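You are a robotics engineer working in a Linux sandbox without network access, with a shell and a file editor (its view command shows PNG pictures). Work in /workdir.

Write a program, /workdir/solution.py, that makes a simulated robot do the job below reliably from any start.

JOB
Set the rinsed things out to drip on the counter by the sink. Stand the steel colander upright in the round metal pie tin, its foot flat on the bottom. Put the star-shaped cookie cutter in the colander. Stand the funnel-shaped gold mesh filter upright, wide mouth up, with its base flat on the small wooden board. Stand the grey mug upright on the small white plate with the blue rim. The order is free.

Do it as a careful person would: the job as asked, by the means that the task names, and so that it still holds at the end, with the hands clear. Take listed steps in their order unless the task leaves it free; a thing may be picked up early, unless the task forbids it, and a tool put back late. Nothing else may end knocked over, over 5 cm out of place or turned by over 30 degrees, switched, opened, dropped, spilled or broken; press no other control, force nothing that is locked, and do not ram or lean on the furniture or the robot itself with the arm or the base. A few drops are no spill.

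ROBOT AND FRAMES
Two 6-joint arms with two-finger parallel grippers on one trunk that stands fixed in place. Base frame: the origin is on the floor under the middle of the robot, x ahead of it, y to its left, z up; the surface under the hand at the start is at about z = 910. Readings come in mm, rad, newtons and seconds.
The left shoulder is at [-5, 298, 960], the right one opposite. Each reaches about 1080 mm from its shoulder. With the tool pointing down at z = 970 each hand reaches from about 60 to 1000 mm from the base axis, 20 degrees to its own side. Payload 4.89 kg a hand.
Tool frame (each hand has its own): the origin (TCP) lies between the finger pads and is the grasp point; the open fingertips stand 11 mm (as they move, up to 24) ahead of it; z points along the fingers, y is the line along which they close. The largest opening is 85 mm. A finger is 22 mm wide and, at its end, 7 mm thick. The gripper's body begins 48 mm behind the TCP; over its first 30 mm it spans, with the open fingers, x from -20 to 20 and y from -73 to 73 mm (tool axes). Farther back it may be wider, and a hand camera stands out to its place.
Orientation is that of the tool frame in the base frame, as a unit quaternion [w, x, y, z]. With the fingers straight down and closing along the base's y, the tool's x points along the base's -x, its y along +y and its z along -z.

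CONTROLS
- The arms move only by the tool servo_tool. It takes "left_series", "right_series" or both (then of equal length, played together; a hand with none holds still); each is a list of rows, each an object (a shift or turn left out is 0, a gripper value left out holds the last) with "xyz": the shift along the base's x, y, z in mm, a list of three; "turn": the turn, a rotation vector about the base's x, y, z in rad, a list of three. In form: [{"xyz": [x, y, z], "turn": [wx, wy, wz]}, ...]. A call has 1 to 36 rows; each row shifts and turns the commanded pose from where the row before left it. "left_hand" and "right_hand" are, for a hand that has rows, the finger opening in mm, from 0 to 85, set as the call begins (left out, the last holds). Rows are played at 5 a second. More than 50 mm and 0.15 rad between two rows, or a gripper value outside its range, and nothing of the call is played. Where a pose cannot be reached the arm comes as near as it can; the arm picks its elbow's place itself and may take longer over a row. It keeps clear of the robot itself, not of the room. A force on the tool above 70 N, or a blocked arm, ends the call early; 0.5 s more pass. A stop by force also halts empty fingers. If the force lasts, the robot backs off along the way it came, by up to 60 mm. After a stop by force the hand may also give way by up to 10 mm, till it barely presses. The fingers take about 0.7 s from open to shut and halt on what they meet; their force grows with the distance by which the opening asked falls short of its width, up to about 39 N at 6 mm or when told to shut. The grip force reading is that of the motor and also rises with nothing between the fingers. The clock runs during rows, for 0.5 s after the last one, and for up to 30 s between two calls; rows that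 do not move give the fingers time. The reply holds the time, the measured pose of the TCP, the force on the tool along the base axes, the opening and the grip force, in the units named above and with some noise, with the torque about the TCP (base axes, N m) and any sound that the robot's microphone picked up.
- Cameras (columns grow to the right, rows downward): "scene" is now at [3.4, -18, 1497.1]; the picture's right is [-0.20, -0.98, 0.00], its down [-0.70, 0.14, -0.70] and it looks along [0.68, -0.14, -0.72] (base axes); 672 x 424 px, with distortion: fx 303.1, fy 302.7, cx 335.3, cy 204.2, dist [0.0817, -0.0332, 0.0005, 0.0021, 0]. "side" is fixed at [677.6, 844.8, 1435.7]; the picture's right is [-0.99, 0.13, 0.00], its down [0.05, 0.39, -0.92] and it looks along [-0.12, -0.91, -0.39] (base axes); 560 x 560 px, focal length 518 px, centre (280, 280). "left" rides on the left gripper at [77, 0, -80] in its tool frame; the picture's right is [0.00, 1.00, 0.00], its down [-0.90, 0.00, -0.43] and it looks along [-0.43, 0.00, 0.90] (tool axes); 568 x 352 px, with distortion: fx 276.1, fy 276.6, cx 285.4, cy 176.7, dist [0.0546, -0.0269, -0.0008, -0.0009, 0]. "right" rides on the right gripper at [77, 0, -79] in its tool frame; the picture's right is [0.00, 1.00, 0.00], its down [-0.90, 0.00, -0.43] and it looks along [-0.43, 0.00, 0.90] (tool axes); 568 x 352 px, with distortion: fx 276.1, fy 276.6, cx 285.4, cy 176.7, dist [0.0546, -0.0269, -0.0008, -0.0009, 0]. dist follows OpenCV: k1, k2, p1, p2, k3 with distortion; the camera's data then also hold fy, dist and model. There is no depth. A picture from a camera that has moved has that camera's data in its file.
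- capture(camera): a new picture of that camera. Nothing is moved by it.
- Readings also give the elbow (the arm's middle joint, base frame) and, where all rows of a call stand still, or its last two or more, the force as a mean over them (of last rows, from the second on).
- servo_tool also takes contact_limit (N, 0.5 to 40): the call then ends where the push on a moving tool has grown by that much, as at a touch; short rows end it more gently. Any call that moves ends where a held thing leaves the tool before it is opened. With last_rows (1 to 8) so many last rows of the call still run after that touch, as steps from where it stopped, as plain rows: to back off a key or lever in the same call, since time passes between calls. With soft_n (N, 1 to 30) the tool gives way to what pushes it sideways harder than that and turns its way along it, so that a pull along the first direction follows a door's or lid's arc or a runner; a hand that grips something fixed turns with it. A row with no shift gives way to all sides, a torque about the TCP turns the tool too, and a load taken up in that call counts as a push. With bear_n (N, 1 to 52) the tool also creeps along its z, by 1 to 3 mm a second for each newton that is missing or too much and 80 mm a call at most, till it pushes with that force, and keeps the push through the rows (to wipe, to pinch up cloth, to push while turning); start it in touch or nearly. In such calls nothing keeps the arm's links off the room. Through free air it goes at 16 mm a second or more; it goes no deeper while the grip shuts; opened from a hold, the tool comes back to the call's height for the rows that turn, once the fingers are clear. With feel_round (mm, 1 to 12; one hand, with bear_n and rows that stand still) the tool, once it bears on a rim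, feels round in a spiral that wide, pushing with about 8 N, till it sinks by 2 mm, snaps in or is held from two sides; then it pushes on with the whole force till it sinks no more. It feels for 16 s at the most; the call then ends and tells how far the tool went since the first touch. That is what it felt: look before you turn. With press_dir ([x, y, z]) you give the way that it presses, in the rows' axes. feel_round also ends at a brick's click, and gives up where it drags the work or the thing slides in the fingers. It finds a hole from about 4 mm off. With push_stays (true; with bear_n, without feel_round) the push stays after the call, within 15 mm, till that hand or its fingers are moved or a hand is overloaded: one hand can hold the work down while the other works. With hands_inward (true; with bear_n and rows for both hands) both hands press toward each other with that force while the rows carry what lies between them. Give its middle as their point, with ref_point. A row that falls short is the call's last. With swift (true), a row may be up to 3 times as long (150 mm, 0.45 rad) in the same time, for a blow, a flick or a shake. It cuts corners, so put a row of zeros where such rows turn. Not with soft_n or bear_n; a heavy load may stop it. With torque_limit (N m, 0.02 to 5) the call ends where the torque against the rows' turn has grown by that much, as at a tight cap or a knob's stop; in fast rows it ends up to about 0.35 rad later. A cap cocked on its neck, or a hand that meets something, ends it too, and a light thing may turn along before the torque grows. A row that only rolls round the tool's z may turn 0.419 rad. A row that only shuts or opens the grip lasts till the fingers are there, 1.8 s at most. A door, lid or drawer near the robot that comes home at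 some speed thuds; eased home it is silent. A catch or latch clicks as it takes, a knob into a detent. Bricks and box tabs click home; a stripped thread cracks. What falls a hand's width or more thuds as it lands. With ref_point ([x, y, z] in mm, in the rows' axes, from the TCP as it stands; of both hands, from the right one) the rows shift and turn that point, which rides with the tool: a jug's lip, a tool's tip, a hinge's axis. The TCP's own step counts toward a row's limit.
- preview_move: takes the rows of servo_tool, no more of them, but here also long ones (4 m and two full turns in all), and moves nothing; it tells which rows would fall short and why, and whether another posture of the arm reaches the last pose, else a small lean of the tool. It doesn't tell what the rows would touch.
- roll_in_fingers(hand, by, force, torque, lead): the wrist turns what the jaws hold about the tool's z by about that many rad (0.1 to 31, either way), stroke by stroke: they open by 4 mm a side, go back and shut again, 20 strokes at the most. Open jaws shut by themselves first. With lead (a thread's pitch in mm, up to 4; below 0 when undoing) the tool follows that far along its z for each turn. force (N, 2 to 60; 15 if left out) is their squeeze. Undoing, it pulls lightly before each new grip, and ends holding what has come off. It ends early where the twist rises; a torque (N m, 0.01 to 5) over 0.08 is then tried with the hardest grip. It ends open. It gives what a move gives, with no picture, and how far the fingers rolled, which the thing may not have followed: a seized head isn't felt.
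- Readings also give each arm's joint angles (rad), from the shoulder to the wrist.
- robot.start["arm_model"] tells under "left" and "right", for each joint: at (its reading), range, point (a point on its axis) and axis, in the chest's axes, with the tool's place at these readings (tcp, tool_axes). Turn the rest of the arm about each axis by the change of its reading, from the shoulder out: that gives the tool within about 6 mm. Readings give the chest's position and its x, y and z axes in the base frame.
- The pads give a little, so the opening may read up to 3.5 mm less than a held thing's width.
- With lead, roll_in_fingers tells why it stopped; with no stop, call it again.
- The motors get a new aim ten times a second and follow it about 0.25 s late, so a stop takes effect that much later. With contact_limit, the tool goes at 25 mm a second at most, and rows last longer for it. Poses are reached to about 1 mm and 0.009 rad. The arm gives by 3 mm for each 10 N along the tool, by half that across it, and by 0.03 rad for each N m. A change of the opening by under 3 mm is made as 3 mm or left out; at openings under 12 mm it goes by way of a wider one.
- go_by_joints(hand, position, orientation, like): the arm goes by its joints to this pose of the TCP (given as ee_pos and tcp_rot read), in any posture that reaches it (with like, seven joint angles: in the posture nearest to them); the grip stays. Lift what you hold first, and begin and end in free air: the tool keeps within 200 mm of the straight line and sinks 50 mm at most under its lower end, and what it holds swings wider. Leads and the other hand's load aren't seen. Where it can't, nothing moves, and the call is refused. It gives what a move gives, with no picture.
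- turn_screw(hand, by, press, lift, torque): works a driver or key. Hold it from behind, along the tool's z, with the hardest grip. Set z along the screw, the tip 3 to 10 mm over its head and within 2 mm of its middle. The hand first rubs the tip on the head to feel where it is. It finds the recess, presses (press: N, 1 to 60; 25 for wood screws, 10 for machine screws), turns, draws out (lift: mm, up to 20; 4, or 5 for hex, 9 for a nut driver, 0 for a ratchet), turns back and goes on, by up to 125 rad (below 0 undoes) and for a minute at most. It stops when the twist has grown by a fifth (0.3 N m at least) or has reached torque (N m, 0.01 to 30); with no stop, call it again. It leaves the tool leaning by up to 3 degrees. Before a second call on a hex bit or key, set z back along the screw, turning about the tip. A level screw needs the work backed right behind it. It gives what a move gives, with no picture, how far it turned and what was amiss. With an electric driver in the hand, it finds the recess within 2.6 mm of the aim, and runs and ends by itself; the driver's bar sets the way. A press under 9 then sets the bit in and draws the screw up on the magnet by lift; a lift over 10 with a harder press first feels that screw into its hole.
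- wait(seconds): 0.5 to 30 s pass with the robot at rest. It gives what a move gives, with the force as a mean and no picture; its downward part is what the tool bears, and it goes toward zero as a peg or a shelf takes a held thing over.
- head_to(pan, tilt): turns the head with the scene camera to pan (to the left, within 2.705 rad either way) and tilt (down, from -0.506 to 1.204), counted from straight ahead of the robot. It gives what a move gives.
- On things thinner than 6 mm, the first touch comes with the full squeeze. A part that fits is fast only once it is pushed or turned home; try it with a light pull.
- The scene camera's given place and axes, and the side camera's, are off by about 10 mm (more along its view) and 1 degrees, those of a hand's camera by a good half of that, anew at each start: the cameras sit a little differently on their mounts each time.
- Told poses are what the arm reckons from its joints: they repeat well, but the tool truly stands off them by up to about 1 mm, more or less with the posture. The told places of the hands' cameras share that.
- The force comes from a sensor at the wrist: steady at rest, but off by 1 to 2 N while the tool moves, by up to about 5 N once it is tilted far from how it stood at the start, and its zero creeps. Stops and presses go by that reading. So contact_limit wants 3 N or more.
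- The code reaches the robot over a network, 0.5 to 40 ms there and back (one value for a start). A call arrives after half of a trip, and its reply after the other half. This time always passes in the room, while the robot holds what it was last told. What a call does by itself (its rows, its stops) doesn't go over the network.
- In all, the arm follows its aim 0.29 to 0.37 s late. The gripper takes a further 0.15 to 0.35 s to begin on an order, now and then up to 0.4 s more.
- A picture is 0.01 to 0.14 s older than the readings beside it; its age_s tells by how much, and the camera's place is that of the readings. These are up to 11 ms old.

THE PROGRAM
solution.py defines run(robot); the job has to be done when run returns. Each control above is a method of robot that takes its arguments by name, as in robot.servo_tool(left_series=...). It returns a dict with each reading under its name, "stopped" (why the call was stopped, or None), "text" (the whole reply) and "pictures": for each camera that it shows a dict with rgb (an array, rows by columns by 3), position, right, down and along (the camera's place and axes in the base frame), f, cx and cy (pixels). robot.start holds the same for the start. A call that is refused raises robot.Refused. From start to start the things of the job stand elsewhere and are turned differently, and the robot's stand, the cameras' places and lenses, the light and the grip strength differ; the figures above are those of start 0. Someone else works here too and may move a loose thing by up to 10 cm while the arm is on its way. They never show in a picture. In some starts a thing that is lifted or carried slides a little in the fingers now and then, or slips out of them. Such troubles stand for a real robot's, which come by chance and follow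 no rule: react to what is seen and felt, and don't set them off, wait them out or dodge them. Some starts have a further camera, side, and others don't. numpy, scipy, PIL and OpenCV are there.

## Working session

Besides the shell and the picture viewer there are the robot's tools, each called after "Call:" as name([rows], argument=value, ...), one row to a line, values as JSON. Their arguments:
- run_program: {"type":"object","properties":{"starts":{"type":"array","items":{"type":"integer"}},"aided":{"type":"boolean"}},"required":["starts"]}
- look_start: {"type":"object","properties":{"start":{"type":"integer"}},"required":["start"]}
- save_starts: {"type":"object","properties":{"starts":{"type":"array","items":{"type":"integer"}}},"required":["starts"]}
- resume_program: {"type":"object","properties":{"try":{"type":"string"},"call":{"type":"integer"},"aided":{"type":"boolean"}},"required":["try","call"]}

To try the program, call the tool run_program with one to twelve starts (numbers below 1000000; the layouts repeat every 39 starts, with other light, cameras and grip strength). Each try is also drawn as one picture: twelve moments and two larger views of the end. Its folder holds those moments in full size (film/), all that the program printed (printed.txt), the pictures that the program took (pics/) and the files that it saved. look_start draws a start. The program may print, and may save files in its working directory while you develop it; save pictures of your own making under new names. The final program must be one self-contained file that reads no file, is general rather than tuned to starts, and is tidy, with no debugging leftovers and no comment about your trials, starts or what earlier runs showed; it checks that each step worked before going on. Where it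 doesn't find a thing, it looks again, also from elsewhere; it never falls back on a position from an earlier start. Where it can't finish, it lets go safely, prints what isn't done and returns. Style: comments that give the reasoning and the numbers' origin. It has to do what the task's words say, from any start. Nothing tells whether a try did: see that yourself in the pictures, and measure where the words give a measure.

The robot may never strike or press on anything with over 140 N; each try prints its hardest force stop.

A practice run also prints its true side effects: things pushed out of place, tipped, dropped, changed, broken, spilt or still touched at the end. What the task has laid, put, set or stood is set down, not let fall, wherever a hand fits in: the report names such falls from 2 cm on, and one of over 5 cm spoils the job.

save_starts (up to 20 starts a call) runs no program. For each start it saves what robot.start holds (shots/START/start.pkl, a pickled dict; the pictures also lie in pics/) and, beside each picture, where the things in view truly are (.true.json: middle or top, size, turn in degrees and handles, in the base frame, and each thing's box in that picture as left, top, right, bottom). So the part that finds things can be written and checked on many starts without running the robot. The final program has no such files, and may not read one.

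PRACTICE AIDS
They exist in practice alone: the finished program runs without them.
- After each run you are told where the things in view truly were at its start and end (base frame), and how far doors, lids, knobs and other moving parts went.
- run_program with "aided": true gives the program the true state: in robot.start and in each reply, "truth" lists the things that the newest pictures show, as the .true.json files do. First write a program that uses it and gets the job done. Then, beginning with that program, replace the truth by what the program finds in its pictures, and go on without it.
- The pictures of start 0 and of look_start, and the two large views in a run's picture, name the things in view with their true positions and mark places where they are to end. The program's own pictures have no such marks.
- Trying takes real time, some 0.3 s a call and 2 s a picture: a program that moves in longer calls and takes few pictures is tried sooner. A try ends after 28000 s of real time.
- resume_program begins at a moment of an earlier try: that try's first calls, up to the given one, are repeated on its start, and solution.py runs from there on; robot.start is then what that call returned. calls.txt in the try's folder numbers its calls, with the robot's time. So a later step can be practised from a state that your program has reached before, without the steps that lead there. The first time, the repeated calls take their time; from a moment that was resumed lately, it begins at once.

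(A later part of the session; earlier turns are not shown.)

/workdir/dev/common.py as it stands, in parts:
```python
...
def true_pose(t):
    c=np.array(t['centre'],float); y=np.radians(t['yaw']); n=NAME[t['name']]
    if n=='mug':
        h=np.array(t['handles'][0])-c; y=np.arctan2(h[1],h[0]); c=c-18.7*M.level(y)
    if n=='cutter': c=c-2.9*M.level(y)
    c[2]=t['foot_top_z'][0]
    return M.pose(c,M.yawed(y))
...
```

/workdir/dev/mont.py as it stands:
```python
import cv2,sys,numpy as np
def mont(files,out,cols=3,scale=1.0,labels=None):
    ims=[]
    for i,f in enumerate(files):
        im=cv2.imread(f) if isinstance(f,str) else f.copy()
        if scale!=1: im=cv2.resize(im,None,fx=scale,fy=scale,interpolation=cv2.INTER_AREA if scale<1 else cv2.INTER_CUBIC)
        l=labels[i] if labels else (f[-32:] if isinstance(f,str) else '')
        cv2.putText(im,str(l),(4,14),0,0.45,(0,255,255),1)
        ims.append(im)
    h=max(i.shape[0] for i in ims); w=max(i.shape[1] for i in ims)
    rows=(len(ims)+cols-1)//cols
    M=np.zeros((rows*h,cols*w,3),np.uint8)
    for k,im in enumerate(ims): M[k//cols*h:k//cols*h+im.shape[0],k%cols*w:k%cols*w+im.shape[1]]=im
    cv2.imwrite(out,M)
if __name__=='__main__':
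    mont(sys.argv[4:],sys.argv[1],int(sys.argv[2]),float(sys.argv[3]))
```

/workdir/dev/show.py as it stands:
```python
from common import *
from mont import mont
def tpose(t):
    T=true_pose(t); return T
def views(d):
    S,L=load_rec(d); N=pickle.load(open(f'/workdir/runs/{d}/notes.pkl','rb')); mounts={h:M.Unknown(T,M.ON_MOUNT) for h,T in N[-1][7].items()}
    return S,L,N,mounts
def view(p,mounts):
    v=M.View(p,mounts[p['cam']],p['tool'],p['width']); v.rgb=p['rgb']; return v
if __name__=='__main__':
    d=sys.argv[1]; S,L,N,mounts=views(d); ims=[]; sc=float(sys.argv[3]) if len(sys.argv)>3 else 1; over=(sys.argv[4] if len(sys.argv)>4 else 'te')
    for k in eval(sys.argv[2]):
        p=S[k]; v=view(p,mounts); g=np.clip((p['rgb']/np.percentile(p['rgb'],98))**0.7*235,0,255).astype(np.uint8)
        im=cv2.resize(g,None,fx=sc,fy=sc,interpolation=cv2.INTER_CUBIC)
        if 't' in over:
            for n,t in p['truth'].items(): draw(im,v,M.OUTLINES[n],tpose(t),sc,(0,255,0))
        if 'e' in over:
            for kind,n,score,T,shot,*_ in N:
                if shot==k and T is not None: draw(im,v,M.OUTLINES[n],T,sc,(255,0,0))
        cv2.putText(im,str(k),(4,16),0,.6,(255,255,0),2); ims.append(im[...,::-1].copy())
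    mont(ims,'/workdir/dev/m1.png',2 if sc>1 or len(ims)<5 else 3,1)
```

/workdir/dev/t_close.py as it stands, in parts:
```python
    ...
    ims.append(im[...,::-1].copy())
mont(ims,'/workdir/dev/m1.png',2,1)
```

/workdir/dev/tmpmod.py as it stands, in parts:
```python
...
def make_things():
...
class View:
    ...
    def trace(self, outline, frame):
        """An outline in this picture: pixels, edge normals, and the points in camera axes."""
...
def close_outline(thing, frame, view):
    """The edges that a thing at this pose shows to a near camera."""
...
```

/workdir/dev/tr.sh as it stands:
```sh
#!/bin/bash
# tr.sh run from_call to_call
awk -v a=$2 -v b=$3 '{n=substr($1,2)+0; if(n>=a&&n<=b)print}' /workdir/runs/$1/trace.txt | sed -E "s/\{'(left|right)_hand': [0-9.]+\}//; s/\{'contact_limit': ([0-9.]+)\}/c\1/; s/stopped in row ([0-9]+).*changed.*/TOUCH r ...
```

Call:
run_program(starts=[4,7,8,9,10,11,12,13], aided=true)

```text
start 4: the program ran to its end; ended at 384 s after 208 calls; force stops 0; side effects: none; picture: runs/011_start4/film.png
truly, at the start (base frame, mm): mesh filter cone middle [765.0, -266.0, 945.0], turned -85.0 degrees; small board middle [833.0, -549.0, 916.0], turned -166.0 degrees; colander middle [483.0, -63.0, 972.0], turned -170.0 degrees; pie tin middle [517.0, -398.0, 927.0], turned 67.0 degrees; star cookie cutter middle [435.0, -596.0, 920.0], turned -151.0 degrees; grey mug middle [844.0, 167.0, 969.0], turned 110.0 degrees; side plate middle [798.0, -97.0, 918.0], turned -11.0 degrees
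truly, at the end (base frame, mm): mesh filter cone middle [836.0, -551.0, 957.0], turned -84.0 degrees; small board middle [833.0, -549.0, 916.0], turned -166.0 degrees; colander middle [489.0, -67.0, 972.0], turned -167.0 degrees; pie tin middle [517.0, -398.0, 927.0], turned 67.0 degrees; star cookie cutter middle [489.0, -71.0, 942.0], turned -134.0 degrees; grey mug middle [789.0, -81.0, 965.0], turned 122.0 degrees; side plate middle [798.0, -97.0, 918.0], turned -11.0 degrees; dishwasher dial middle [322.0, -435.0, 762.0], turned to -0.0 degrees (shut 0.0, open 210.0)
truly, parts that move: dishwasher dial turns from 0 (shut) to 210 (open) degrees: -0 at the start, -0 to -0 on the way, -0 at the end; faucet spout turns from 0 (shut) to 95 (open) degrees: 0 at the start, 0 to 0 on the way, 0 at the end; cold tap turns from 0 (shut) to 80 (open) degrees: 0 at the start, 0 to 0 on the way, 0 at the end; hot tap turns from 0 (shut) to 80 (open) degrees: 0 at the start, 0 to 0 on the way, 0 at the end; sink light switch turns from -18 (shut) to 18 (open) degrees: -18 at the start, -18 to -18 on the way, -18 at the end; disposal switch turns from -18 (shut) to 18 (open) degrees: -18 at the start, -18 to -18 on the way, -18 at the end; dishwasher start button slides from 0 (shut) to 2 (open) mm: -0 at the start, -0 to -0 on the way, -0 at the end; microwave door turns from 0 (shut) to 100 (open) degrees: 0 at the start, 0 to 0 on the way, 0 at the end
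the cutter is not seen where it should be; looking again
there is no room to take the colander to the pie tin; it has to wait
the right arm was stopped on its way: stopped in row 9 (right hand): the held thing left the tool; the commanded pose is now the measured one; looking again
there is no room to take the colander to the pie tin; it has to wait
not done: the colander is not known to be on the pie tin

start 7: the program ran to its end; ended at 330 s after 175 calls; force stops 0; side effects: none; picture: runs/011_start7/film.png
truly, at the start (base frame, mm): mesh filter cone middle [771.0, -570.0, 945.0], turned -80.0 degrees; small board middle [700.0, -770.0, 916.0], turned 0.0 degrees; colander middle [464.0, -466.0, 972.0], turned 171.0 degrees; pie tin middle [490.0, -770.0, 927.0], turned -90.0 degrees; star cookie cutter middle [686.0, -949.0, 920.0], turned -161.0 degrees; grey mug middle [845.0, -104.0, 969.0], turned -180.0 degrees; side plate middle [820.0, -331.0, 918.0], turned 77.0 degrees; glass cabinet left door middle [624.0, -474.0, 1677.0], turned to 0.0 degrees (shut 0.0, open 105.0); faucet spout middle [789.0, 111.0, 1135.0], turned to 0.0 degrees (shut 0.0, open 95.0)
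truly, at the end (base frame, mm): mesh filter cone middle [700.0, -772.0, 957.0], turned -124.0 degrees; small board middle [700.0, -770.0, 916.0], turned 0.0 degrees; colander middle [493.0, -771.0, 976.0], turned 173.0 degrees; pie tin middle [490.0, -770.0, 927.0], turned -90.0 degrees; star cookie cutter middle [489.0, -772.0, 946.0], turned -162.0 degrees; grey mug middle [814.0, -223.0, 972.0], turned 78.0 degrees; side plate middle [820.0, -331.0, 918.0], turned 78.0 degrees; dishwasher start button middle [331.0, -400.0, 775.0], slid to -0.0 (shut 0.0, open 2.0); round griddle middle [596.0, 391.0, 866.0], turned -90.0 degrees
truly, parts that move: glass cabinet left door turns from 0 (shut) to 105 (open) degrees: 0 at the start, 0 to 0 on the way, 0 at the end; faucet spout turns from 0 (shut) to 95 (open) degrees: 0 at the start, 0 to 0 on the way, 0 at the end; dishwasher start button slides from 0 (shut) to 2 (open) mm: -0 at the start, -0 to -0 on the way, -0 at the end; cold tap turns from 0 (shut) to 80 (open) degrees: 0 at the start, 0 to 0 on the way, 0 at the end; hot tap turns from 0 (shut) to 80 (open) degrees: 0 at the start, 0 to 0 on the way, 0 at the end; sink light switch turns from -18 (shut) to 18 (open) degrees: -18 at the start, -18 to -18 on the way, -18 at the end; disposal switch turns from -18 (shut) to 18 (open) degrees: -18 at the start, -18 to -18 on the way, -18 at the end; microwave door turns from 0 (shut) to 100 (open) degrees: 0 at the start, 0 to 0 on the way, 0 at the end
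the right hand fell 47 mm and 0.00 rad short; looking again
no hand has room to take the mug to the plate; it has to wait
no hand has room to take the mug to the plate; it has to wait
not done: the cutter is not known to be on the colander
not done: the mug is not known to be on the plate

start 8: the program ran to its end; ended at 248 s after 139 calls; force stops 0; side effects: none; picture: runs/011_start8/film.png
truly, at the start (base frame, mm): mesh filter cone middle [762.0, -161.0, 945.0], turned -2.0 degrees; small board middle [743.0, -375.0, 916.0], turned -60.0 degrees; colander middle [465.0, 43.0, 972.0], turned -96.0 degrees; pie tin middle [424.0, -275.0, 927.0], turned 86.0 degrees; star cookie cutter middle [679.0, -546.0, 920.0], turned -85.0 degrees; grey mug middle [827.0, 207.0, 969.0], turned -95.0 degrees; side plate middle [787.0, 21.0, 918.0], turned 163.0 degrees
truly, at the end (base frame, mm): mesh filter cone middle [745.0, -373.0, 957.0], turned -4.0 degrees; small board middle [743.0, -375.0, 916.0], turned -60.0 degrees; colander middle [424.0, -277.0, 976.0], turned -94.0 degrees; pie tin middle [424.0, -275.0, 927.0], turned 86.0 degrees; star cookie cutter middle [427.0, -278.0, 946.0], turned -51.0 degrees; grey mug middle [776.0, 6.0, 965.0], turned -127.0 degrees; side plate middle [787.0, 21.0, 918.0], turned 163.0 degrees; dishwasher dial middle [322.0, -385.0, 762.0], turned to -0.0 degrees (shut 0.0, open 210.0)
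truly, parts that move: dishwasher dial turns from 0 (shut) to 210 (open) degrees: -0 at the start, -0 to -0 on the way, -0 at the end; faucet spout turns from 0 (shut) to 95 (open) degrees: 0 at the start, 0 to 0 on the way, 0 at the end; cold tap turns from 0 (shut) to 80 (open) degrees: 0 at the start, 0 to 0 on the way, 0 at the end; hot tap turns from 0 (shut) to 80 (open) degrees: 0 at the start, 0 to 0 on the way, 0 at the end; sink light switch turns from -18 (shut) to 18 (open) degrees: -18 at the start, -18 to -18 on the way, -18 at the end; disposal switch turns from -18 (shut) to 18 (open) degrees: -18 at the start, -18 to -18 on the way, -18 at the end; dishwasher start button slides from 0 (shut) to 2 (open) mm: -0 at the start, -0 to -0 on the way, -0 at the end; microwave door turns from 0 (shut) to 100 (open) degrees: 0 at the start, 0 to 0 on the way, 0 at the end
not done: the cutter is not known to be on the colander

start 9: the program ran to its end; ended at 428 s after 232 calls; force stops 0; side effects: none; picture: runs/011_start9/film.png
truly, at the start (base frame, mm): mesh filter cone middle [693.0, -173.0, 945.0], turned 180.0 degrees; small board middle [707.0, -368.0, 916.0], turned -8.0 degrees; colander middle [426.0, -17.0, 972.0], turned 101.0 degrees; pie tin middle [357.0, -382.0, 927.0], turned -91.0 degrees; star cookie cutter middle [617.0, -547.0, 920.0], turned -87.0 degrees; grey mug middle [791.0, 250.0, 969.0], turned 178.0 degrees; side plate middle [744.0, 13.0, 918.0], turned -31.0 degrees; glass cabinet right door middle [574.0, -421.0, 1677.0], turned to 0.0 degrees (shut 0.0, open 105.0); glass cabinet left door middle [574.0, -74.0, 1677.0], turned to 0.0 degrees (shut 0.0, open 105.0)
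truly, at the end (base frame, mm): mesh filter cone middle [708.0, -368.0, 957.0], turned 179.0 degrees; small board middle [707.0, -368.0, 916.0], turned -8.0 degrees; colander middle [439.0, -17.0, 972.0], turned 108.0 degrees; pie tin middle [357.0, -382.0, 927.0], turned -91.0 degrees; star cookie cutter middle [442.0, -20.0, 942.0], turned -77.0 degrees; grey mug middle [730.0, 26.0, 965.0], turned 138.0 degrees; side plate middle [744.0, 13.0, 918.0], turned -31.0 degrees; dishwasher dial middle [272.0, -385.0, 762.0], turned to -0.0 degrees (shut 0.0, open 210.0); microwave door middle [463.0, -754.0, 1051.0], turned to 0.0 degrees (shut 0.0, open 100.0)
truly, parts that move: glass cabinet right door turns from 0 (shut) to 105 (open) degrees: 0 at the start, 0 to 0 on the way, 0 at the end; glass cabinet left door turns from 0 (shut) to 105 (open) degrees: 0 at the start, 0 to 0 on the way, 0 at the end; dishwasher dial turns from 0 (shut) to 210 (open) degrees: -0 at the start, -0 to -0 on the way, -0 at the end; microwave door turns from 0 (shut) to 100 (open) degrees: 0 at the start, 0 to 0 on the way, 0 at the end; faucet spout turns from 0 (shut) to 95 (open) degrees: 0 at the start, 0 to 0 on the way, 0 at the end; cold tap turns from 0 (shut) to 80 (open) degrees: 0 at the start, 0 to 0 on the way, 0 at the end; sink light switch turns from -18 (shut) to 18 (open) degrees: -18 at the start, -18 to -18 on the way, -18 at the end; disposal switch turns from -18 (shut) to 18 (open) degrees: -18 at the start, -18 to -18 on the way, -18 at the end
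there is no room to take the colander to the pie tin; it has to wait
the cutter is nowhere to be seen; looking again
the colander is not seen where it should be; looking again
there is no room to take the colander to the pie tin; it has to wait
not done: the cutter is not known to be on the colander
not done: the colander is not known to be on the pie tin

start 10: the program ran to its end; ended at 241 s after 134 calls; force stops 0; side effects: none; picture: runs/011_start10/film.png
truly, at the start (base frame, mm): mesh filter cone middle [724.0, -178.0, 945.0], turned 140.0 degrees; small board middle [770.0, -341.0, 916.0], turned -90.0 degrees; colander middle [448.0, -104.0, 972.0], turned -79.0 degrees; pie tin middle [428.0, -459.0, 927.0], turned 174.0 degrees; star cookie cutter middle [662.0, -546.0, 920.0], turned 48.0 degrees; grey mug middle [844.0, 239.0, 969.0], turned 110.0 degrees; side plate middle [811.0, 36.0, 918.0], turned -11.0 degrees; microwave door middle [513.0, -754.0, 1051.0], turned to 0.0 degrees (shut 0.0, open 100.0)
truly, at the end (base frame, mm): mesh filter cone middle [771.0, -340.0, 957.0], turned 141.0 degrees; small board middle [770.0, -341.0, 916.0], turned -90.0 degrees; colander middle [424.0, -460.0, 976.0], turned -83.0 degrees; pie tin middle [428.0, -459.0, 927.0], turned 174.0 degrees; star cookie cutter middle [426.0, -459.0, 946.0], turned 68.0 degrees; grey mug middle [815.0, 53.0, 965.0], turned 80.0 degrees; side plate middle [811.0, 36.0, 918.0], turned -11.0 degrees; dishwasher dial middle [322.0, -385.0, 762.0], turned to -0.0 degrees (shut 0.0, open 210.0)
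truly, parts that move: microwave door turns from 0 (shut) to 100 (open) degrees: 0 at the start, 0 to 0 on the way, 0 at the end; dishwasher dial turns from 0 (shut) to 210 (open) degrees: -0 at the start, -0 to -0 on the way, -0 at the end; faucet spout turns from 0 (shut) to 95 (open) degrees: 0 at the start, 0 to 0 on the way, 0 at the end; cold tap turns from 0 (shut) to 80 (open) degrees: 0 at the start, 0 to 0 on the way, 0 at the end; hot tap turns from 0 (shut) to 80 (open) degrees: 0 at the start, 0 to 0 on the way, 0 at the end; sink light switch turns from -18 (shut) to 18 (open) degrees: -18 at the start, -18 to -18 on the way, -18 at the end; disposal switch turns from -18 (shut) to 18 (open) degrees: -18 at the start, -18 to -18 on the way, -18 at the end; dishwasher start button slides from 0 (shut) to 2 (open) mm: -0 at the start, -0 to -0 on the way, -0 at the end
the cutter is not seen where it should be; looking again

start 11: the program ran to its end; ended at 337 s after 191 calls; force stops 0; side effects: none; picture: runs/011_start11/film.png
truly, at the start (base frame, mm): mesh filter cone middle [773.0, -221.0, 945.0], turned -100.0 degrees; small board middle [802.0, -411.0, 916.0], turned -92.0 degrees; colander middle [542.0, -124.0, 972.0], turned -95.0 degrees; pie tin middle [427.0, -536.0, 927.0], turned 86.0 degrees; star cookie cutter middle [775.0, -529.0, 920.0], turned -64.0 degrees; grey mug middle [844.0, 247.0, 969.0], turned 110.0 degrees; side plate middle [815.0, 33.0, 918.0], turned 13.0 degrees
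truly, at the end (base frame, mm): mesh filter cone middle [796.0, -411.0, 957.0], turned -116.0 degrees; small board middle [802.0, -411.0, 916.0], turned -92.0 degrees; colander middle [425.0, -536.0, 976.0], turned -91.0 degrees; pie tin middle [427.0, -536.0, 927.0], turned 86.0 degrees; star cookie cutter middle [427.0, -539.0, 946.0], turned -63.0 degrees; grey mug middle [822.0, 49.0, 965.0], turned 67.0 degrees; side plate middle [815.0, 33.0, 918.0], turned 13.0 degrees; dishwasher dial middle [322.0, -385.0, 762.0], turned to -0.0 degrees (shut 0.0, open 210.0)
truly, parts that move: dishwasher dial turns from 0 (shut) to 210 (open) degrees: -0 at the start, -0 to -0 on the way, -0 at the end; faucet spout turns from 0 (shut) to 95 (open) degrees: 0 at the start, 0 to 0 on the way, 0 at the end; cold tap turns from 0 (shut) to 80 (open) degrees: 0 at the start, 0 to 0 on the way, 0 at the end; sink light switch turns from -18 (shut) to 18 (open) degrees: -18 at the start, -18 to -18 on the way, -18 at the end; disposal switch turns from -18 (shut) to 18 (open) degrees: -18 at the start, -18 to -18 on the way, -18 at the end; dishwasher start button slides from 0 (shut) to 2 (open) mm: -0 at the start, -0 to -0 on the way, -0 at the end; microwave door turns from 0 (shut) to 100 (open) degrees: 0 at the start, 0 to 0 on the way, 0 at the end; microwave turntable turns from 0 (shut) to 90 (open) degrees: 0 at the start, 0 to 0 on the way, 0 at the end
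there is no room to take the colander to the pie tin; it has to wait
not done: the cutter is not known to be on the colander

start 12: the program ran to its end; ended at 348 s after 200 calls; force stops 0; side effects: none; picture: runs/011_start12/film.png
truly, at the start (base frame, mm): mesh filter cone middle [719.0, -152.0, 945.0], turned -8.0 degrees; small board middle [701.0, -446.0, 916.0], turned -89.0 degrees; colander middle [454.0, -87.0, 972.0], turned 176.0 degrees; pie tin middle [407.0, -359.0, 927.0], turned -6.0 degrees; star cookie cutter middle [511.0, -552.0, 920.0], turned -111.0 degrees; grey mug middle [844.0, 233.0, 969.0], turned 110.0 degrees; side plate middle [737.0, 44.0, 918.0], turned 11.0 degrees; glass cabinet right door middle [624.0, -421.0, 1677.0], turned to 0.0 degrees (shut 0.0, open 105.0)
truly, at the end (base frame, mm): mesh filter cone middle [701.0, -444.0, 957.0], turned -7.0 degrees; small board middle [701.0, -446.0, 916.0], turned -89.0 degrees; colander middle [444.0, -83.0, 972.0], turned -176.0 degrees; pie tin middle [407.0, -359.0, 927.0], turned -6.0 degrees; star cookie cutter middle [439.0, -84.0, 942.0], turned -102.0 degrees; grey mug middle [730.0, 60.0, 965.0], turned 111.0 degrees; side plate middle [737.0, 44.0, 918.0], turned 11.0 degrees; dishwasher dial middle [322.0, -385.0, 762.0], turned to -0.0 degrees (shut 0.0, open 210.0)
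truly, parts that move: glass cabinet right door turns from 0 (shut) to 105 (open) degrees: 0 at the start, 0 to 0 on the way, 0 at the end; dishwasher dial turns from 0 (shut) to 210 (open) degrees: -0 at the start, -0 to -0 on the way, -0 at the end; faucet spout turns from 0 (shut) to 95 (open) degrees: 0 at the start, 0 to 0 on the way, 0 at the end; cold tap turns from 0 (shut) to 80 (open) degrees: 0 at the start, 0 to 0 on the way, 0 at the end; hot tap turns from 0 (shut) to 80 (open) degrees: 0 at the start, 0 to 0 on the way, 0 at the end; sink light switch turns from -18 (shut) to 18 (open) degrees: -18 at the start, -18 to -18 on the way, -18 at the end; disposal switch turns from -18 (shut) to 18 (open) degrees: -18 at the start, -18 to -18 on the way, -18 at the end; dishwasher start button slides from 0 (shut) to 2 (open) mm: -0 at the start, -0 to -0 on the way, -0 at the end
there is no room to take the colander to the pie tin; it has to wait
there is no room to take the colander to the pie tin; it has to wait
not done: the colander is not known to be on the pie tin

start 13: the program ran to its end; ended at 227 s after 135 calls; force stops 0; side effects: none; picture: runs/011_start13/film.png
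truly, at the start (base frame, mm): mesh filter cone middle [700.0, -220.0, 945.0], turned -90.0 degrees; small board middle [831.0, -525.0, 916.0], turned -177.0 degrees; colander middle [448.0, -42.0, 972.0], turned -94.0 degrees; pie tin middle [489.0, -477.0, 927.0], turned 177.0 degrees; star cookie cutter middle [676.0, -594.0, 920.0], turned -151.0 degrees; grey mug middle [844.0, 181.0, 969.0], turned 110.0 degrees; side plate middle [753.0, -28.0, 918.0], turned 24.0 degrees
truly, at the end (base frame, mm): mesh filter cone middle [830.0, -524.0, 957.0], turned -42.0 degrees; small board middle [831.0, -525.0, 916.0], turned -177.0 degrees; colander middle [488.0, -477.0, 976.0], turned -88.0 degrees; pie tin middle [489.0, -477.0, 927.0], turned 177.0 degrees; star cookie cutter middle [489.0, -477.0, 946.0], turned -141.0 degrees; grey mug middle [746.0, -12.0, 965.0], turned 112.0 degrees; side plate middle [753.0, -28.0, 918.0], turned 24.0 degrees; dishwasher dial middle [322.0, -435.0, 762.0], turned to -0.0 degrees (shut 0.0, open 210.0)
truly, parts that move: dishwasher dial turns from 0 (shut) to 210 (open) degrees: -0 at the start, -0 to -0 on the way, -0 at the end; faucet spout turns from 0 (shut) to 95 (open) degrees: 0 at the start, 0 to 0 on the way, 0 at the end; cold tap turns from 0 (shut) to 80 (open) degrees: 0 at the start, 0 to 0 on the way, 0 at the end; hot tap turns from 0 (shut) to 80 (open) degrees: 0 at the start, 0 to 0 on the way, 0 at the end; sink light switch turns from -18 (shut) to 18 (open) degrees: -18 at the start, -18 to -18 on the way, -18 at the end; disposal switch turns from -18 (shut) to 18 (open) degrees: -18 at the start, -18 to -18 on the way, -18 at the end; dishwasher start button slides from 0 (shut) to 2 (open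) mm: -0 at the start, -0 to -0 on the way, -0 at the end; microwave door turns from 0 (shut) to 100 (open) degrees: 0 at the start, 0 to 0 on the way, 0 at the end
```

```bash
cd /workdir/dev; python t_slide.py '011_*' | cut -c1-220 | awk '{k=$1 $3; if(c[k]++<4)print}' | head -50; grep -n "colander" ../runs/011_start12/trace.txt | head -3 | cut -c1-80; bash tr.sh 011_start12 55 85 170
```

```text
011_start4 #89 colander tool-frame shift [1.9 2.  3.3] world [-2.1  0.4 -3.8] tilt 4 foot 903.0 w 6.1 -> 6.1 F 21.0 tq [0.25, 0.09, 0.01]
   011_start4 125 stopped in row 9 (right hand): the held thing left the tool; the commanded pose is now the measured one
   011_start7 122 stopped in row 3 (right hand): the arm was blocked (forearm on something outside); the commanded pose is now the measured one
   011_start7 123 stopped in row 6 (right hand): the arm was blocked (forearm on something outside); the commanded pose is now the measured one
   011_start7 124 stopped in row 4 (right hand): the arm was blocked (forearm on something outside); the commanded pose is now the measured one
011_start9 #205 colander tool-frame shift [3.9 0.5 1.8] world [-3.2 -2.2 -1.8] tilt 5 foot 964.0 w 6.4 -> 6.4 F 22.3 tq [0.24, 0.16, 0.02]
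011_start9 #207 colander tool-frame shift [3.2 0.3 2.2] world [-2.3 -2.  -2.4] tilt 2 foot 972.0 w 6.4 -> 6.4 F 22.0 tq [0.23, 0.26, -0.01]
011_start9 #208 colander tool-frame shift [3.2 0.3 2.2] world [-2.3 -2.  -2.4] tilt 2 foot 972.0 w 6.4 -> 6.4 F 22.0 tq [0.23, 0.26, -0.01]
011_start9 #212 colander tool-frame shift [5.4 1.8 4.2] world [-4.2 -2.8 -4.9] tilt 3 foot 970.0 w 6.4 -> 6.4 F 21.5 tq [0.3, 0.23, 0.01]
10:#17 p7 find colander 1.76 at [453.7, -86.6, 909.3] yaw -0 lean 0.0 err [-0.3,
11:#17 p7 handle colander 0.38 at [453.7, -86.6, 909.3] yaw 176 lean 0.0 err [-0
19:#17 p7 handle colander 0.39 at [453.6, -86.7, 909.6] yaw 176 lean 0.0 err [-0
#55 p23 load colander 1.23 at [449.1 -81.5 972.5] yaw 178 lean 0.6 err [2.0 4.1 -4.0] true yaw -180 tilt 2
#56 t103.6 r n7 -> [444.8 -285.0 1083.8] F[-0.4 0.6 -3.1] w5.5 
#57 p24 load colander 1.20 at [435.4 -174.9 974.8] yaw 178 lean 0.5 err [1.8 2.3 -2.7] true yaw -180 tilt 1
#58 t105.7 r n7 -> [430.0 -377.0 1081.4] F[0.0 0.6 -3.5] w5.5 
#59 p25 load colander 1.17 at [419.5 -264.9 971.8] yaw 178 lean 0.8 err [2.1 3.5 -4.7] true yaw -180 tilt 1
#60 t107.9 r n7 -> [414.9 -469.9 1083.1] F[-0.2 1.0 -3.3] w5.5 
#61 p26 load colander 1.24 at [405.5 -359.6 971.8] yaw 178 lean 0.4 err [1.3 3.8 -4.7] true yaw -180 tilt 1
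#61 p26 confirm pie tin 1.25 at [407.0 -359.3 910.1] yaw -0 err [0.0 -0.3 0.1] true yaw -6
#62 t109.2 r n3 c4.0 -> [416.4 -470.0 1082.2] F[-0.6 0.9 -2.8] w5.5 
#63 t111.8 r n8 c4.0 -> [416.6 -470.8 1041.9] F[-0.1 0.2 -2.7] w5.5 
#64 t116.3 r n22 c4.0 -> [417.0 -470.7 1018.9] F[-0.7 0.6 -2.6] w5.5 TOUCH r20
#65 p27 load colander 1.22 at [407.0 -358.8 909.6] yaw 178 lean 0.7 err [1.9 3.4 -4.9] true yaw -180
#65 p27 touch colander -5.08 at [407.0 -358.8 909.6] yaw 178 lean 0.7 err [1.9 3.4 -4.9] true yaw -180
#65 p27 confirm pie tin 1.11 at [406.4 -359.6 910.1] yaw -0 err [-0.6 -0.6 0.1] true yaw -6
#66 t119.1 r n10 -> [416.3 -469.3 1083.0] F[0.2 0.2 -3.7] w5.5 
#67 p28 load colander 1.27 at [407.3 -359.1 971.5] yaw 178 lean 0.5 err [1.1 3.3 -5.0] true yaw 180 tilt 1
#67 p28 find pie tin 1.31 at [406.8 -359.3 910.0] yaw -0 err [-0.2 -0.3 -0.0] true yaw -6
#68 p29 load colander 1.25 at [407.3 -359.0 971.4] yaw 178 lean 0.3 err [1.2 3.4 -5.1] true yaw 180 tilt 1
#69 t120.6 r n3 c4.0 -> [415.5 -469.4 1083.9] F[0.2 0.5 -3.5] w5.5 
#70 p30 load colander 1.28 at [406.4 -359.1 972.4] yaw 178 lean 0.4 err [1.2 3.4 -5.1] true yaw 180 tilt 1
#71 t125.2 r n14 c4.0 -> [430.0 -377.8 1083.0] F[-0.4 -0.2 -3.7] w5.5 
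#72 p31 load colander 1.21 at [420.0 -267.3 972.6] yaw 178 lean 0.2 err [1.8 3.9 -4.9] true yaw -180 tilt 1
#73 t130.0 r n14 c4.0 -> [444.8 -285.3 1082.8] F[-0.5 -0.1 -3.4] w5.5 
#74 p32 load colander 1.17 at [434.0 -174.8 974.5] yaw 179 lean 0.2 err [0.8 3.1 -3.0] true yaw -180 tilt 1
#75 t134.8 r n14 c4.0 -> [459.2 -191.5 1081.3] F[-0.2 -0.2 -3.3] w5.5 
#76 p33 load colander 1.16 at [448.3 -79.6 972.3] yaw 178 lean 1.3 err [1.4 3.6 -3.2] true yaw 180 tilt 1
#77 t137.3 r n7 c4.0 -> [457.8 -190.0 1045.1] F[-0.3 0.3 -3.0] w5.5 
#78 p34 load colander 1.13 at [450.6 -80.2 933.5] yaw 177 lean 0.8 err [2.1 3.6 -4.0] true yaw 179 tilt 2
#79 t138.6 r n3 c4.0 -> [459.1 -191.5 1044.1] F[-0.9 0.6 -3.0] w5.5 
#80 t139.9 r n3 c4.0 -> [458.2 -191.9 1035.8] F[-0.2 0.0 -2.8] w5.5 
#81 t144.2 r n21 c4.0 -> [458.4 -192.1 1015.3] F[0.3 0.7 -1.9] w5.5 TOUCH r19
#82 p35 load colander 1.18 at [449.8 -78.8 906.0] yaw 177 lean 1.6 err [2.5 3.6 -4.5] true yaw 179
#82 p35 touch colander -4.20 at [449.8 -78.8 906.0] yaw 177 lean 1.6 err [2.5 3.6 -4.5] true yaw 179
#83 t145.8 r n1 -> [458.4 -191.7 1015.1] F[-0.2 0.8 0.5] w43.9 
#84 t149.3 r n11 c8.0 -> [459.8 -208.1 1079.1] F[0.0 0.7 -0.1] w43.9 
#85 t153.9 r n17 -> [647.6 -167.6 1087.6] F[0.0 0.4 -1.1] w30.0 
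```

```bash
cd /workdir/dev; for s in 4 9 11 12 8 10 13 7; do echo "== $s"; grep -E "(confirm|load|touch) colander" ../runs/011_start$s/trace.txt | sed -E 's/, / /g; s/ at \[[^ ]+ [^ ]+ / z/; s/\] yaw/ y/; s/true yaw/ty/; s/colander //' | awk 'NR>=2 && NR<=13' | cut -c1-100 | awk '{printf "%s %s %s %s l%s %s %s %s t%s | ", $2,$3,$4,$5,$9,$11,$12,$13,$17; if(NR%2==0)print ""}'; done
```

```text
== 4
p22 confirm 1.45 z910.1 l0.0 [1.0 0.8 0.6] t0 | p23 confirm 1.03 z909.9 l0.0 [1.2 0.7 0.4] t0 | 
p24 load 1.00 z909.0 l0.9 [1.7 -1.5 -2.5] t1 | p25 load 0.84 z938.6 l0.6 [2.9 -1.3 -2.9] t1 | 
p26 load 1.09 z975.0 l0.8 [3.1 -0.9 -2.5] t1 | p27 load 1.03 z974.0 l0.4 [2.9 -1.3 -2.5] t1 | 
p28 load 1.15 z974.7 l0.2 [2.7 -1.5 -2.8] t1 | p29 load 1.18 z910.8 l0.8 [4.0 -2.6 -3.8] t0 | 
p29 touch -5.48 z910.8 l0.8 [4.0 -2.6 -3.8] t0 | p30 load 1.20 z975.8 l0.6 [3.1 -2.1 -2.7] t1 | 
p31 load 1.16 z976.0 l0.6 [3.1 -1.9 -2.5] t1 | p32 load 1.14 z973.9 l0.1 [2.7 -1.7 -2.6] t1 | 
== 9
p19 confirm 1.26 z910.9 l0.0 [0.2 -0.1 1.4] t0 | p20 confirm 1.03 z910.9 l0.0 [-0.1 1.2 1.4] t0 | 
p21 load 1.12 z915.2 l0.6 [-3.5 1.2 4.7] t1 | p22 load 1.03 z947.8 l0.7 [-5.4 1.8 7.3] t2 | 
p23 load 1.02 z959.6 l1.2 [-5.1 2.4 6.1] t2 | p24 load 0.98 z975.7 l0.9 [-7.7 2.0 9.2] t2 | 
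p25 load 1.13 z974.2 l1.2 [-7.4 3.5 9.7] t3 | p26 load 0.99 z971.9 l0.4 [-6.8 4.2 9.4] t3 | 
p27 load 1.10 z927.9 l0.6 [-8.6 4.3 10.4] t3 | p27 touch 13.03 z927.9 l0.6 [-8.6 4.3 10.4] t3 | 
p28 load 0.99 z971.5 l0.6 [-8.7 4.6 12.0] t2 | p29 load 0.96 z970.6 l1.4 [-8.9 3.9 11.0] t2 | 
== 11
p22 confirm 1.33 z910.3 l0.0 [0.2 -0.7 0.8] t0 | p23 confirm 1.26 z909.9 l0.0 [0.6 -1.2 0.4] t0 | 
p24 load 1.35 z910.7 l1.0 [1.0 -1.7 0.2] t1 | p25 load 1.07 z940.3 l0.5 [0.5 -1.2 -0.2] t1 | 
p26 load 1.08 z957.1 l0.0 [0.8 -1.7 -0.4] t0 | p27 load 0.99 z974.0 l0.0 [0.8 -1.4 0.5] t0 | 
p28 load 0.95 z974.5 l0.4 [-0.6 -0.9 1.0] t0 | p29 load 1.06 z973.0 l0.2 [0.8 -0.4 0.5] t0 | 
p30 load 1.07 z974.4 l0.6 [1.0 -0.8 -0.1] t1 | p31 load 1.15 z911.8 l0.7 [2.9 -0.2 -2.7] t0 | 
p31 touch -4.14 z911.8 l0.7 [2.9 -0.2 -2.7] t0 | p32 load 1.13 z975.1 l0.3 [2.5 -1.1 -1.4] t1 | 
== 12
p19 confirm 1.53 z910.2 l0.0 [-0.0 -0.1 0.7] t0 | p20 confirm 1.36 z910.3 l0.0 [1.0 -0.8 0.8] t0 | 
p21 load 1.11 z905.3 l2.8 [3.6 4.5 -6.3] t1 | p22 load 1.23 z937.3 l0.8 [2.5 3.1 -5.2] t1 | 
p23 load 1.23 z972.5 l0.6 [2.0 4.1 -4.0] t2 | p24 load 1.20 z974.8 l0.5 [1.8 2.3 -2.7] t1 | 
p25 load 1.17 z971.8 l0.8 [2.1 3.5 -4.7] t1 | p26 load 1.24 z971.8 l0.4 [1.3 3.8 -4.7] t1 | 
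p27 load 1.22 z909.6 l0.7 [1.9 3.4 -4.9] t0 | p27 touch -5.08 z909.6 l0.7 [1.9 3.4 -4.9] t0 | 
p28 load 1.27 z971.5 l0.5 [1.1 3.3 -5.0] t1 | p29 load 1.25 z971.4 l0.3 [1.2 3.4 -5.1] t1 | 
== 8
p19 confirm 1.26 z910.3 l0.0 [0.5 -0.2 0.8] t0 | p20 confirm 1.08 z910.2 l0.0 [0.6 0.0 0.7] t0 | 
p21 load 1.03 z910.5 l1.3 [2.0 -0.1 0.0] t1 | p22 load 0.86 z939.6 l0.9 [3.0 -0.2 -1.9] t1 | 
p23 load 1.02 z975.3 l0.2 [1.7 0.7 -1.2] t1 | p24 load 0.97 z975.7 l0.5 [2.2 0.1 -0.8] t1 | 
p25 load 1.11 z973.4 l0.3 [2.3 0.5 -1.1] t1 | p26 load 1.06 z912.9 l0.5 [2.1 -0.1 -1.6] t0 | 
p26 touch -3.30 z912.9 l0.5 [2.1 -0.1 -1.6] t0 | p27 confirm 1.22 z916.1 l0.0 [-0.7 -1.5 2.6] t0 | 
p46 confirm 1.26 z915.2 l0.0 [0.2 -0.3 1.7] t0 | p47 confirm 1.41 z914.6 l0.0 [0.2 -0.2 1.1] t0 | 
== 10
p21 confirm 1.33 z910.3 l0.0 [0.4 -0.9 0.8] t0 | p22 confirm 1.14 z910.1 l0.0 [1.5 -0.9 0.6] t0 | 
p23 load 0.95 z909.0 l1.2 [2.3 1.7 -2.5] t1 | p24 load 0.80 z937.8 l0.5 [3.1 1.2 -2.7] t1 | 
p25 load 0.82 z957.0 l0.3 [2.3 1.1 -2.5] t0 | p26 load 0.88 z972.8 l0.1 [3.2 0.8 -1.7] t1 | 
p27 load 1.11 z972.9 l0.4 [2.7 1.1 -2.6] t1 | p28 load 1.07 z972.7 l0.3 [2.8 1.0 -2.8] t1 | 
p29 load 1.04 z911.5 l0.5 [2.9 0.8 -3.0] t0 | p29 touch -3.56 z911.5 l0.5 [2.9 0.8 -3.0] t0 | 
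p30 confirm 1.34 z914.6 l0.0 [0.5 -0.6 1.1] t0 | p49 confirm 1.22 z914.4 l0.0 [-0.4 -0.7 0.9] t0 | 
== 13
p20 confirm 1.18 z910.2 l0.0 [0.6 0.3 0.7] t0 | p21 confirm 0.95 z910.0 l0.0 [0.8 0.3 0.5] t0 | 
p22 load 0.84 z907.3 l3.8 [4.5 -3.4 -4.3] t1 | p23 load 0.64 z937.6 l1.1 [4.0 -1.4 -5.0] t3 | 
p24 load 0.79 z955.5 l0.5 [5.6 -0.8 -5.0] t1 | p25 load 0.75 z974.0 l0.3 [4.9 -0.7 -4.5] t2 | 
p26 load 0.92 z974.5 l0.8 [2.4 -1.8 -3.0] t1 | p27 load 1.08 z974.0 l0.3 [2.1 -0.8 -2.5] t1 | 
p28 load 1.13 z911.5 l0.5 [2.8 -1.3 -3.0] t0 | p28 touch -3.66 z911.5 l0.5 [2.8 -1.3 -3.0] t0 | 
p29 confirm 1.45 z915.1 l0.0 [-0.1 0.1 1.6] t0 | p51 confirm 1.27 z914.7 l0.0 [-0.5 -0.9 1.2] t0 | 
== 7
p21 confirm 1.52 z910.5 l0.0 [0.2 0.3 1.0] t0 | p22 confirm 1.33 z910.3 l0.0 [0.6 -0.6 0.8] t0 | 
p23 load 1.10 z913.0 l0.6 [2.5 -0.8 2.5] t1 | p24 load 1.02 z943.4 l0.2 [1.9 -0.8 1.9] t2 | 
p25 load 1.07 z974.2 l0.1 [0.9 -1.3 2.7] t2 | p26 load 0.94 z967.5 l2.4 [3.0 1.5 -3.0] t2 | 
p27 load 0.92 z979.6 l2.1 [-2.3 -2.5 2.1] t1 | p28 load 0.89 z970.8 l1.7 [-2.3 0.4 -0.8] t1 | 
p29 load 0.88 z976.7 l1.2 [-4.1 -0.3 2.2] t1 | p30 load 0.99 z974.0 l2.1 [-2.0 1.0 2.5] t1 | 
p31 load 0.91 z915.4 l1.0 [-3.2 0.3 -0.1] t1 | p31 touch -0.09 z915.4 l1.0 [-3.2 0.3 -0.1] t1 | 
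```

```bash
cd /workdir/dev; cat t_close.py | head -30; cat > t_ld.py <<'EOF'
from show import *
def tp(t):
    return true_pose(t)
ims=[]
for d,ks in eval(sys.argv[1]):
    S,L,N,mounts=views(d)
    for k in ks:
        p=S[k]; v=view(p,mounts); g=np.clip((p['rgb']/np.percentile(p['rgb'],98))**0.7*235,0,255).astype(np.uint8); sc=1.5
        im=cv2.resize(g,None,fx=sc,fy=sc,interpolation=cv2.INTER_CUBIC)
        for kind,n,score,T,shot,*_ in N:
            if shot==k and T is not None and kind in sys.argv[2].split(','):
                th=M.make_things()[n]; px=v.trace(M.close_outline(th,T,v),T)[0]
                for u in px: cv2.circle(im,(int((u[0]+.5)*sc),int((u[1]+.5)*sc)),1,(255,0,0),-1)
        cv2.putText(im,f'{d} {k}',(4,16),0,.6,(255,255,0),2); ims.append(im[...,::-1].copy())
mont(ims,'/workdir/dev/m1.png',2,1)
EOF
python t_ld.py "[('011_start9',[21,27]),('011_start12',[21,27])]" load
```

```text
from show import *
d=sys.argv[1]; S,L,N,mounts=views(d); ims=[]; w=M.World(); sc=1.6
for k,n in eval(sys.argv[2]):
    p=S[k]; v=view(p,mounts); g=np.clip((p['rgb']/np.percentile(p['rgb'],98))**0.7*235,0,255).astype(np.uint8)
    im=cv2.resize(g,None,fx=sc,fy=sc,interpolation=cv2.INTER_CUBIC); T=true_pose(p['truth'][n]); o=M.close_outline(w.things[n],T,v)
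    for u in v.trace(o,T)[0]: cv2.circle(im,(int((u[0]+.5)*sc),int((u[1]+.5)*sc)),1,(0,255,0),-1)
    ims.append(im[...,::-1].copy())
mont(ims,'/workdir/dev/m1.png',2,1)
```

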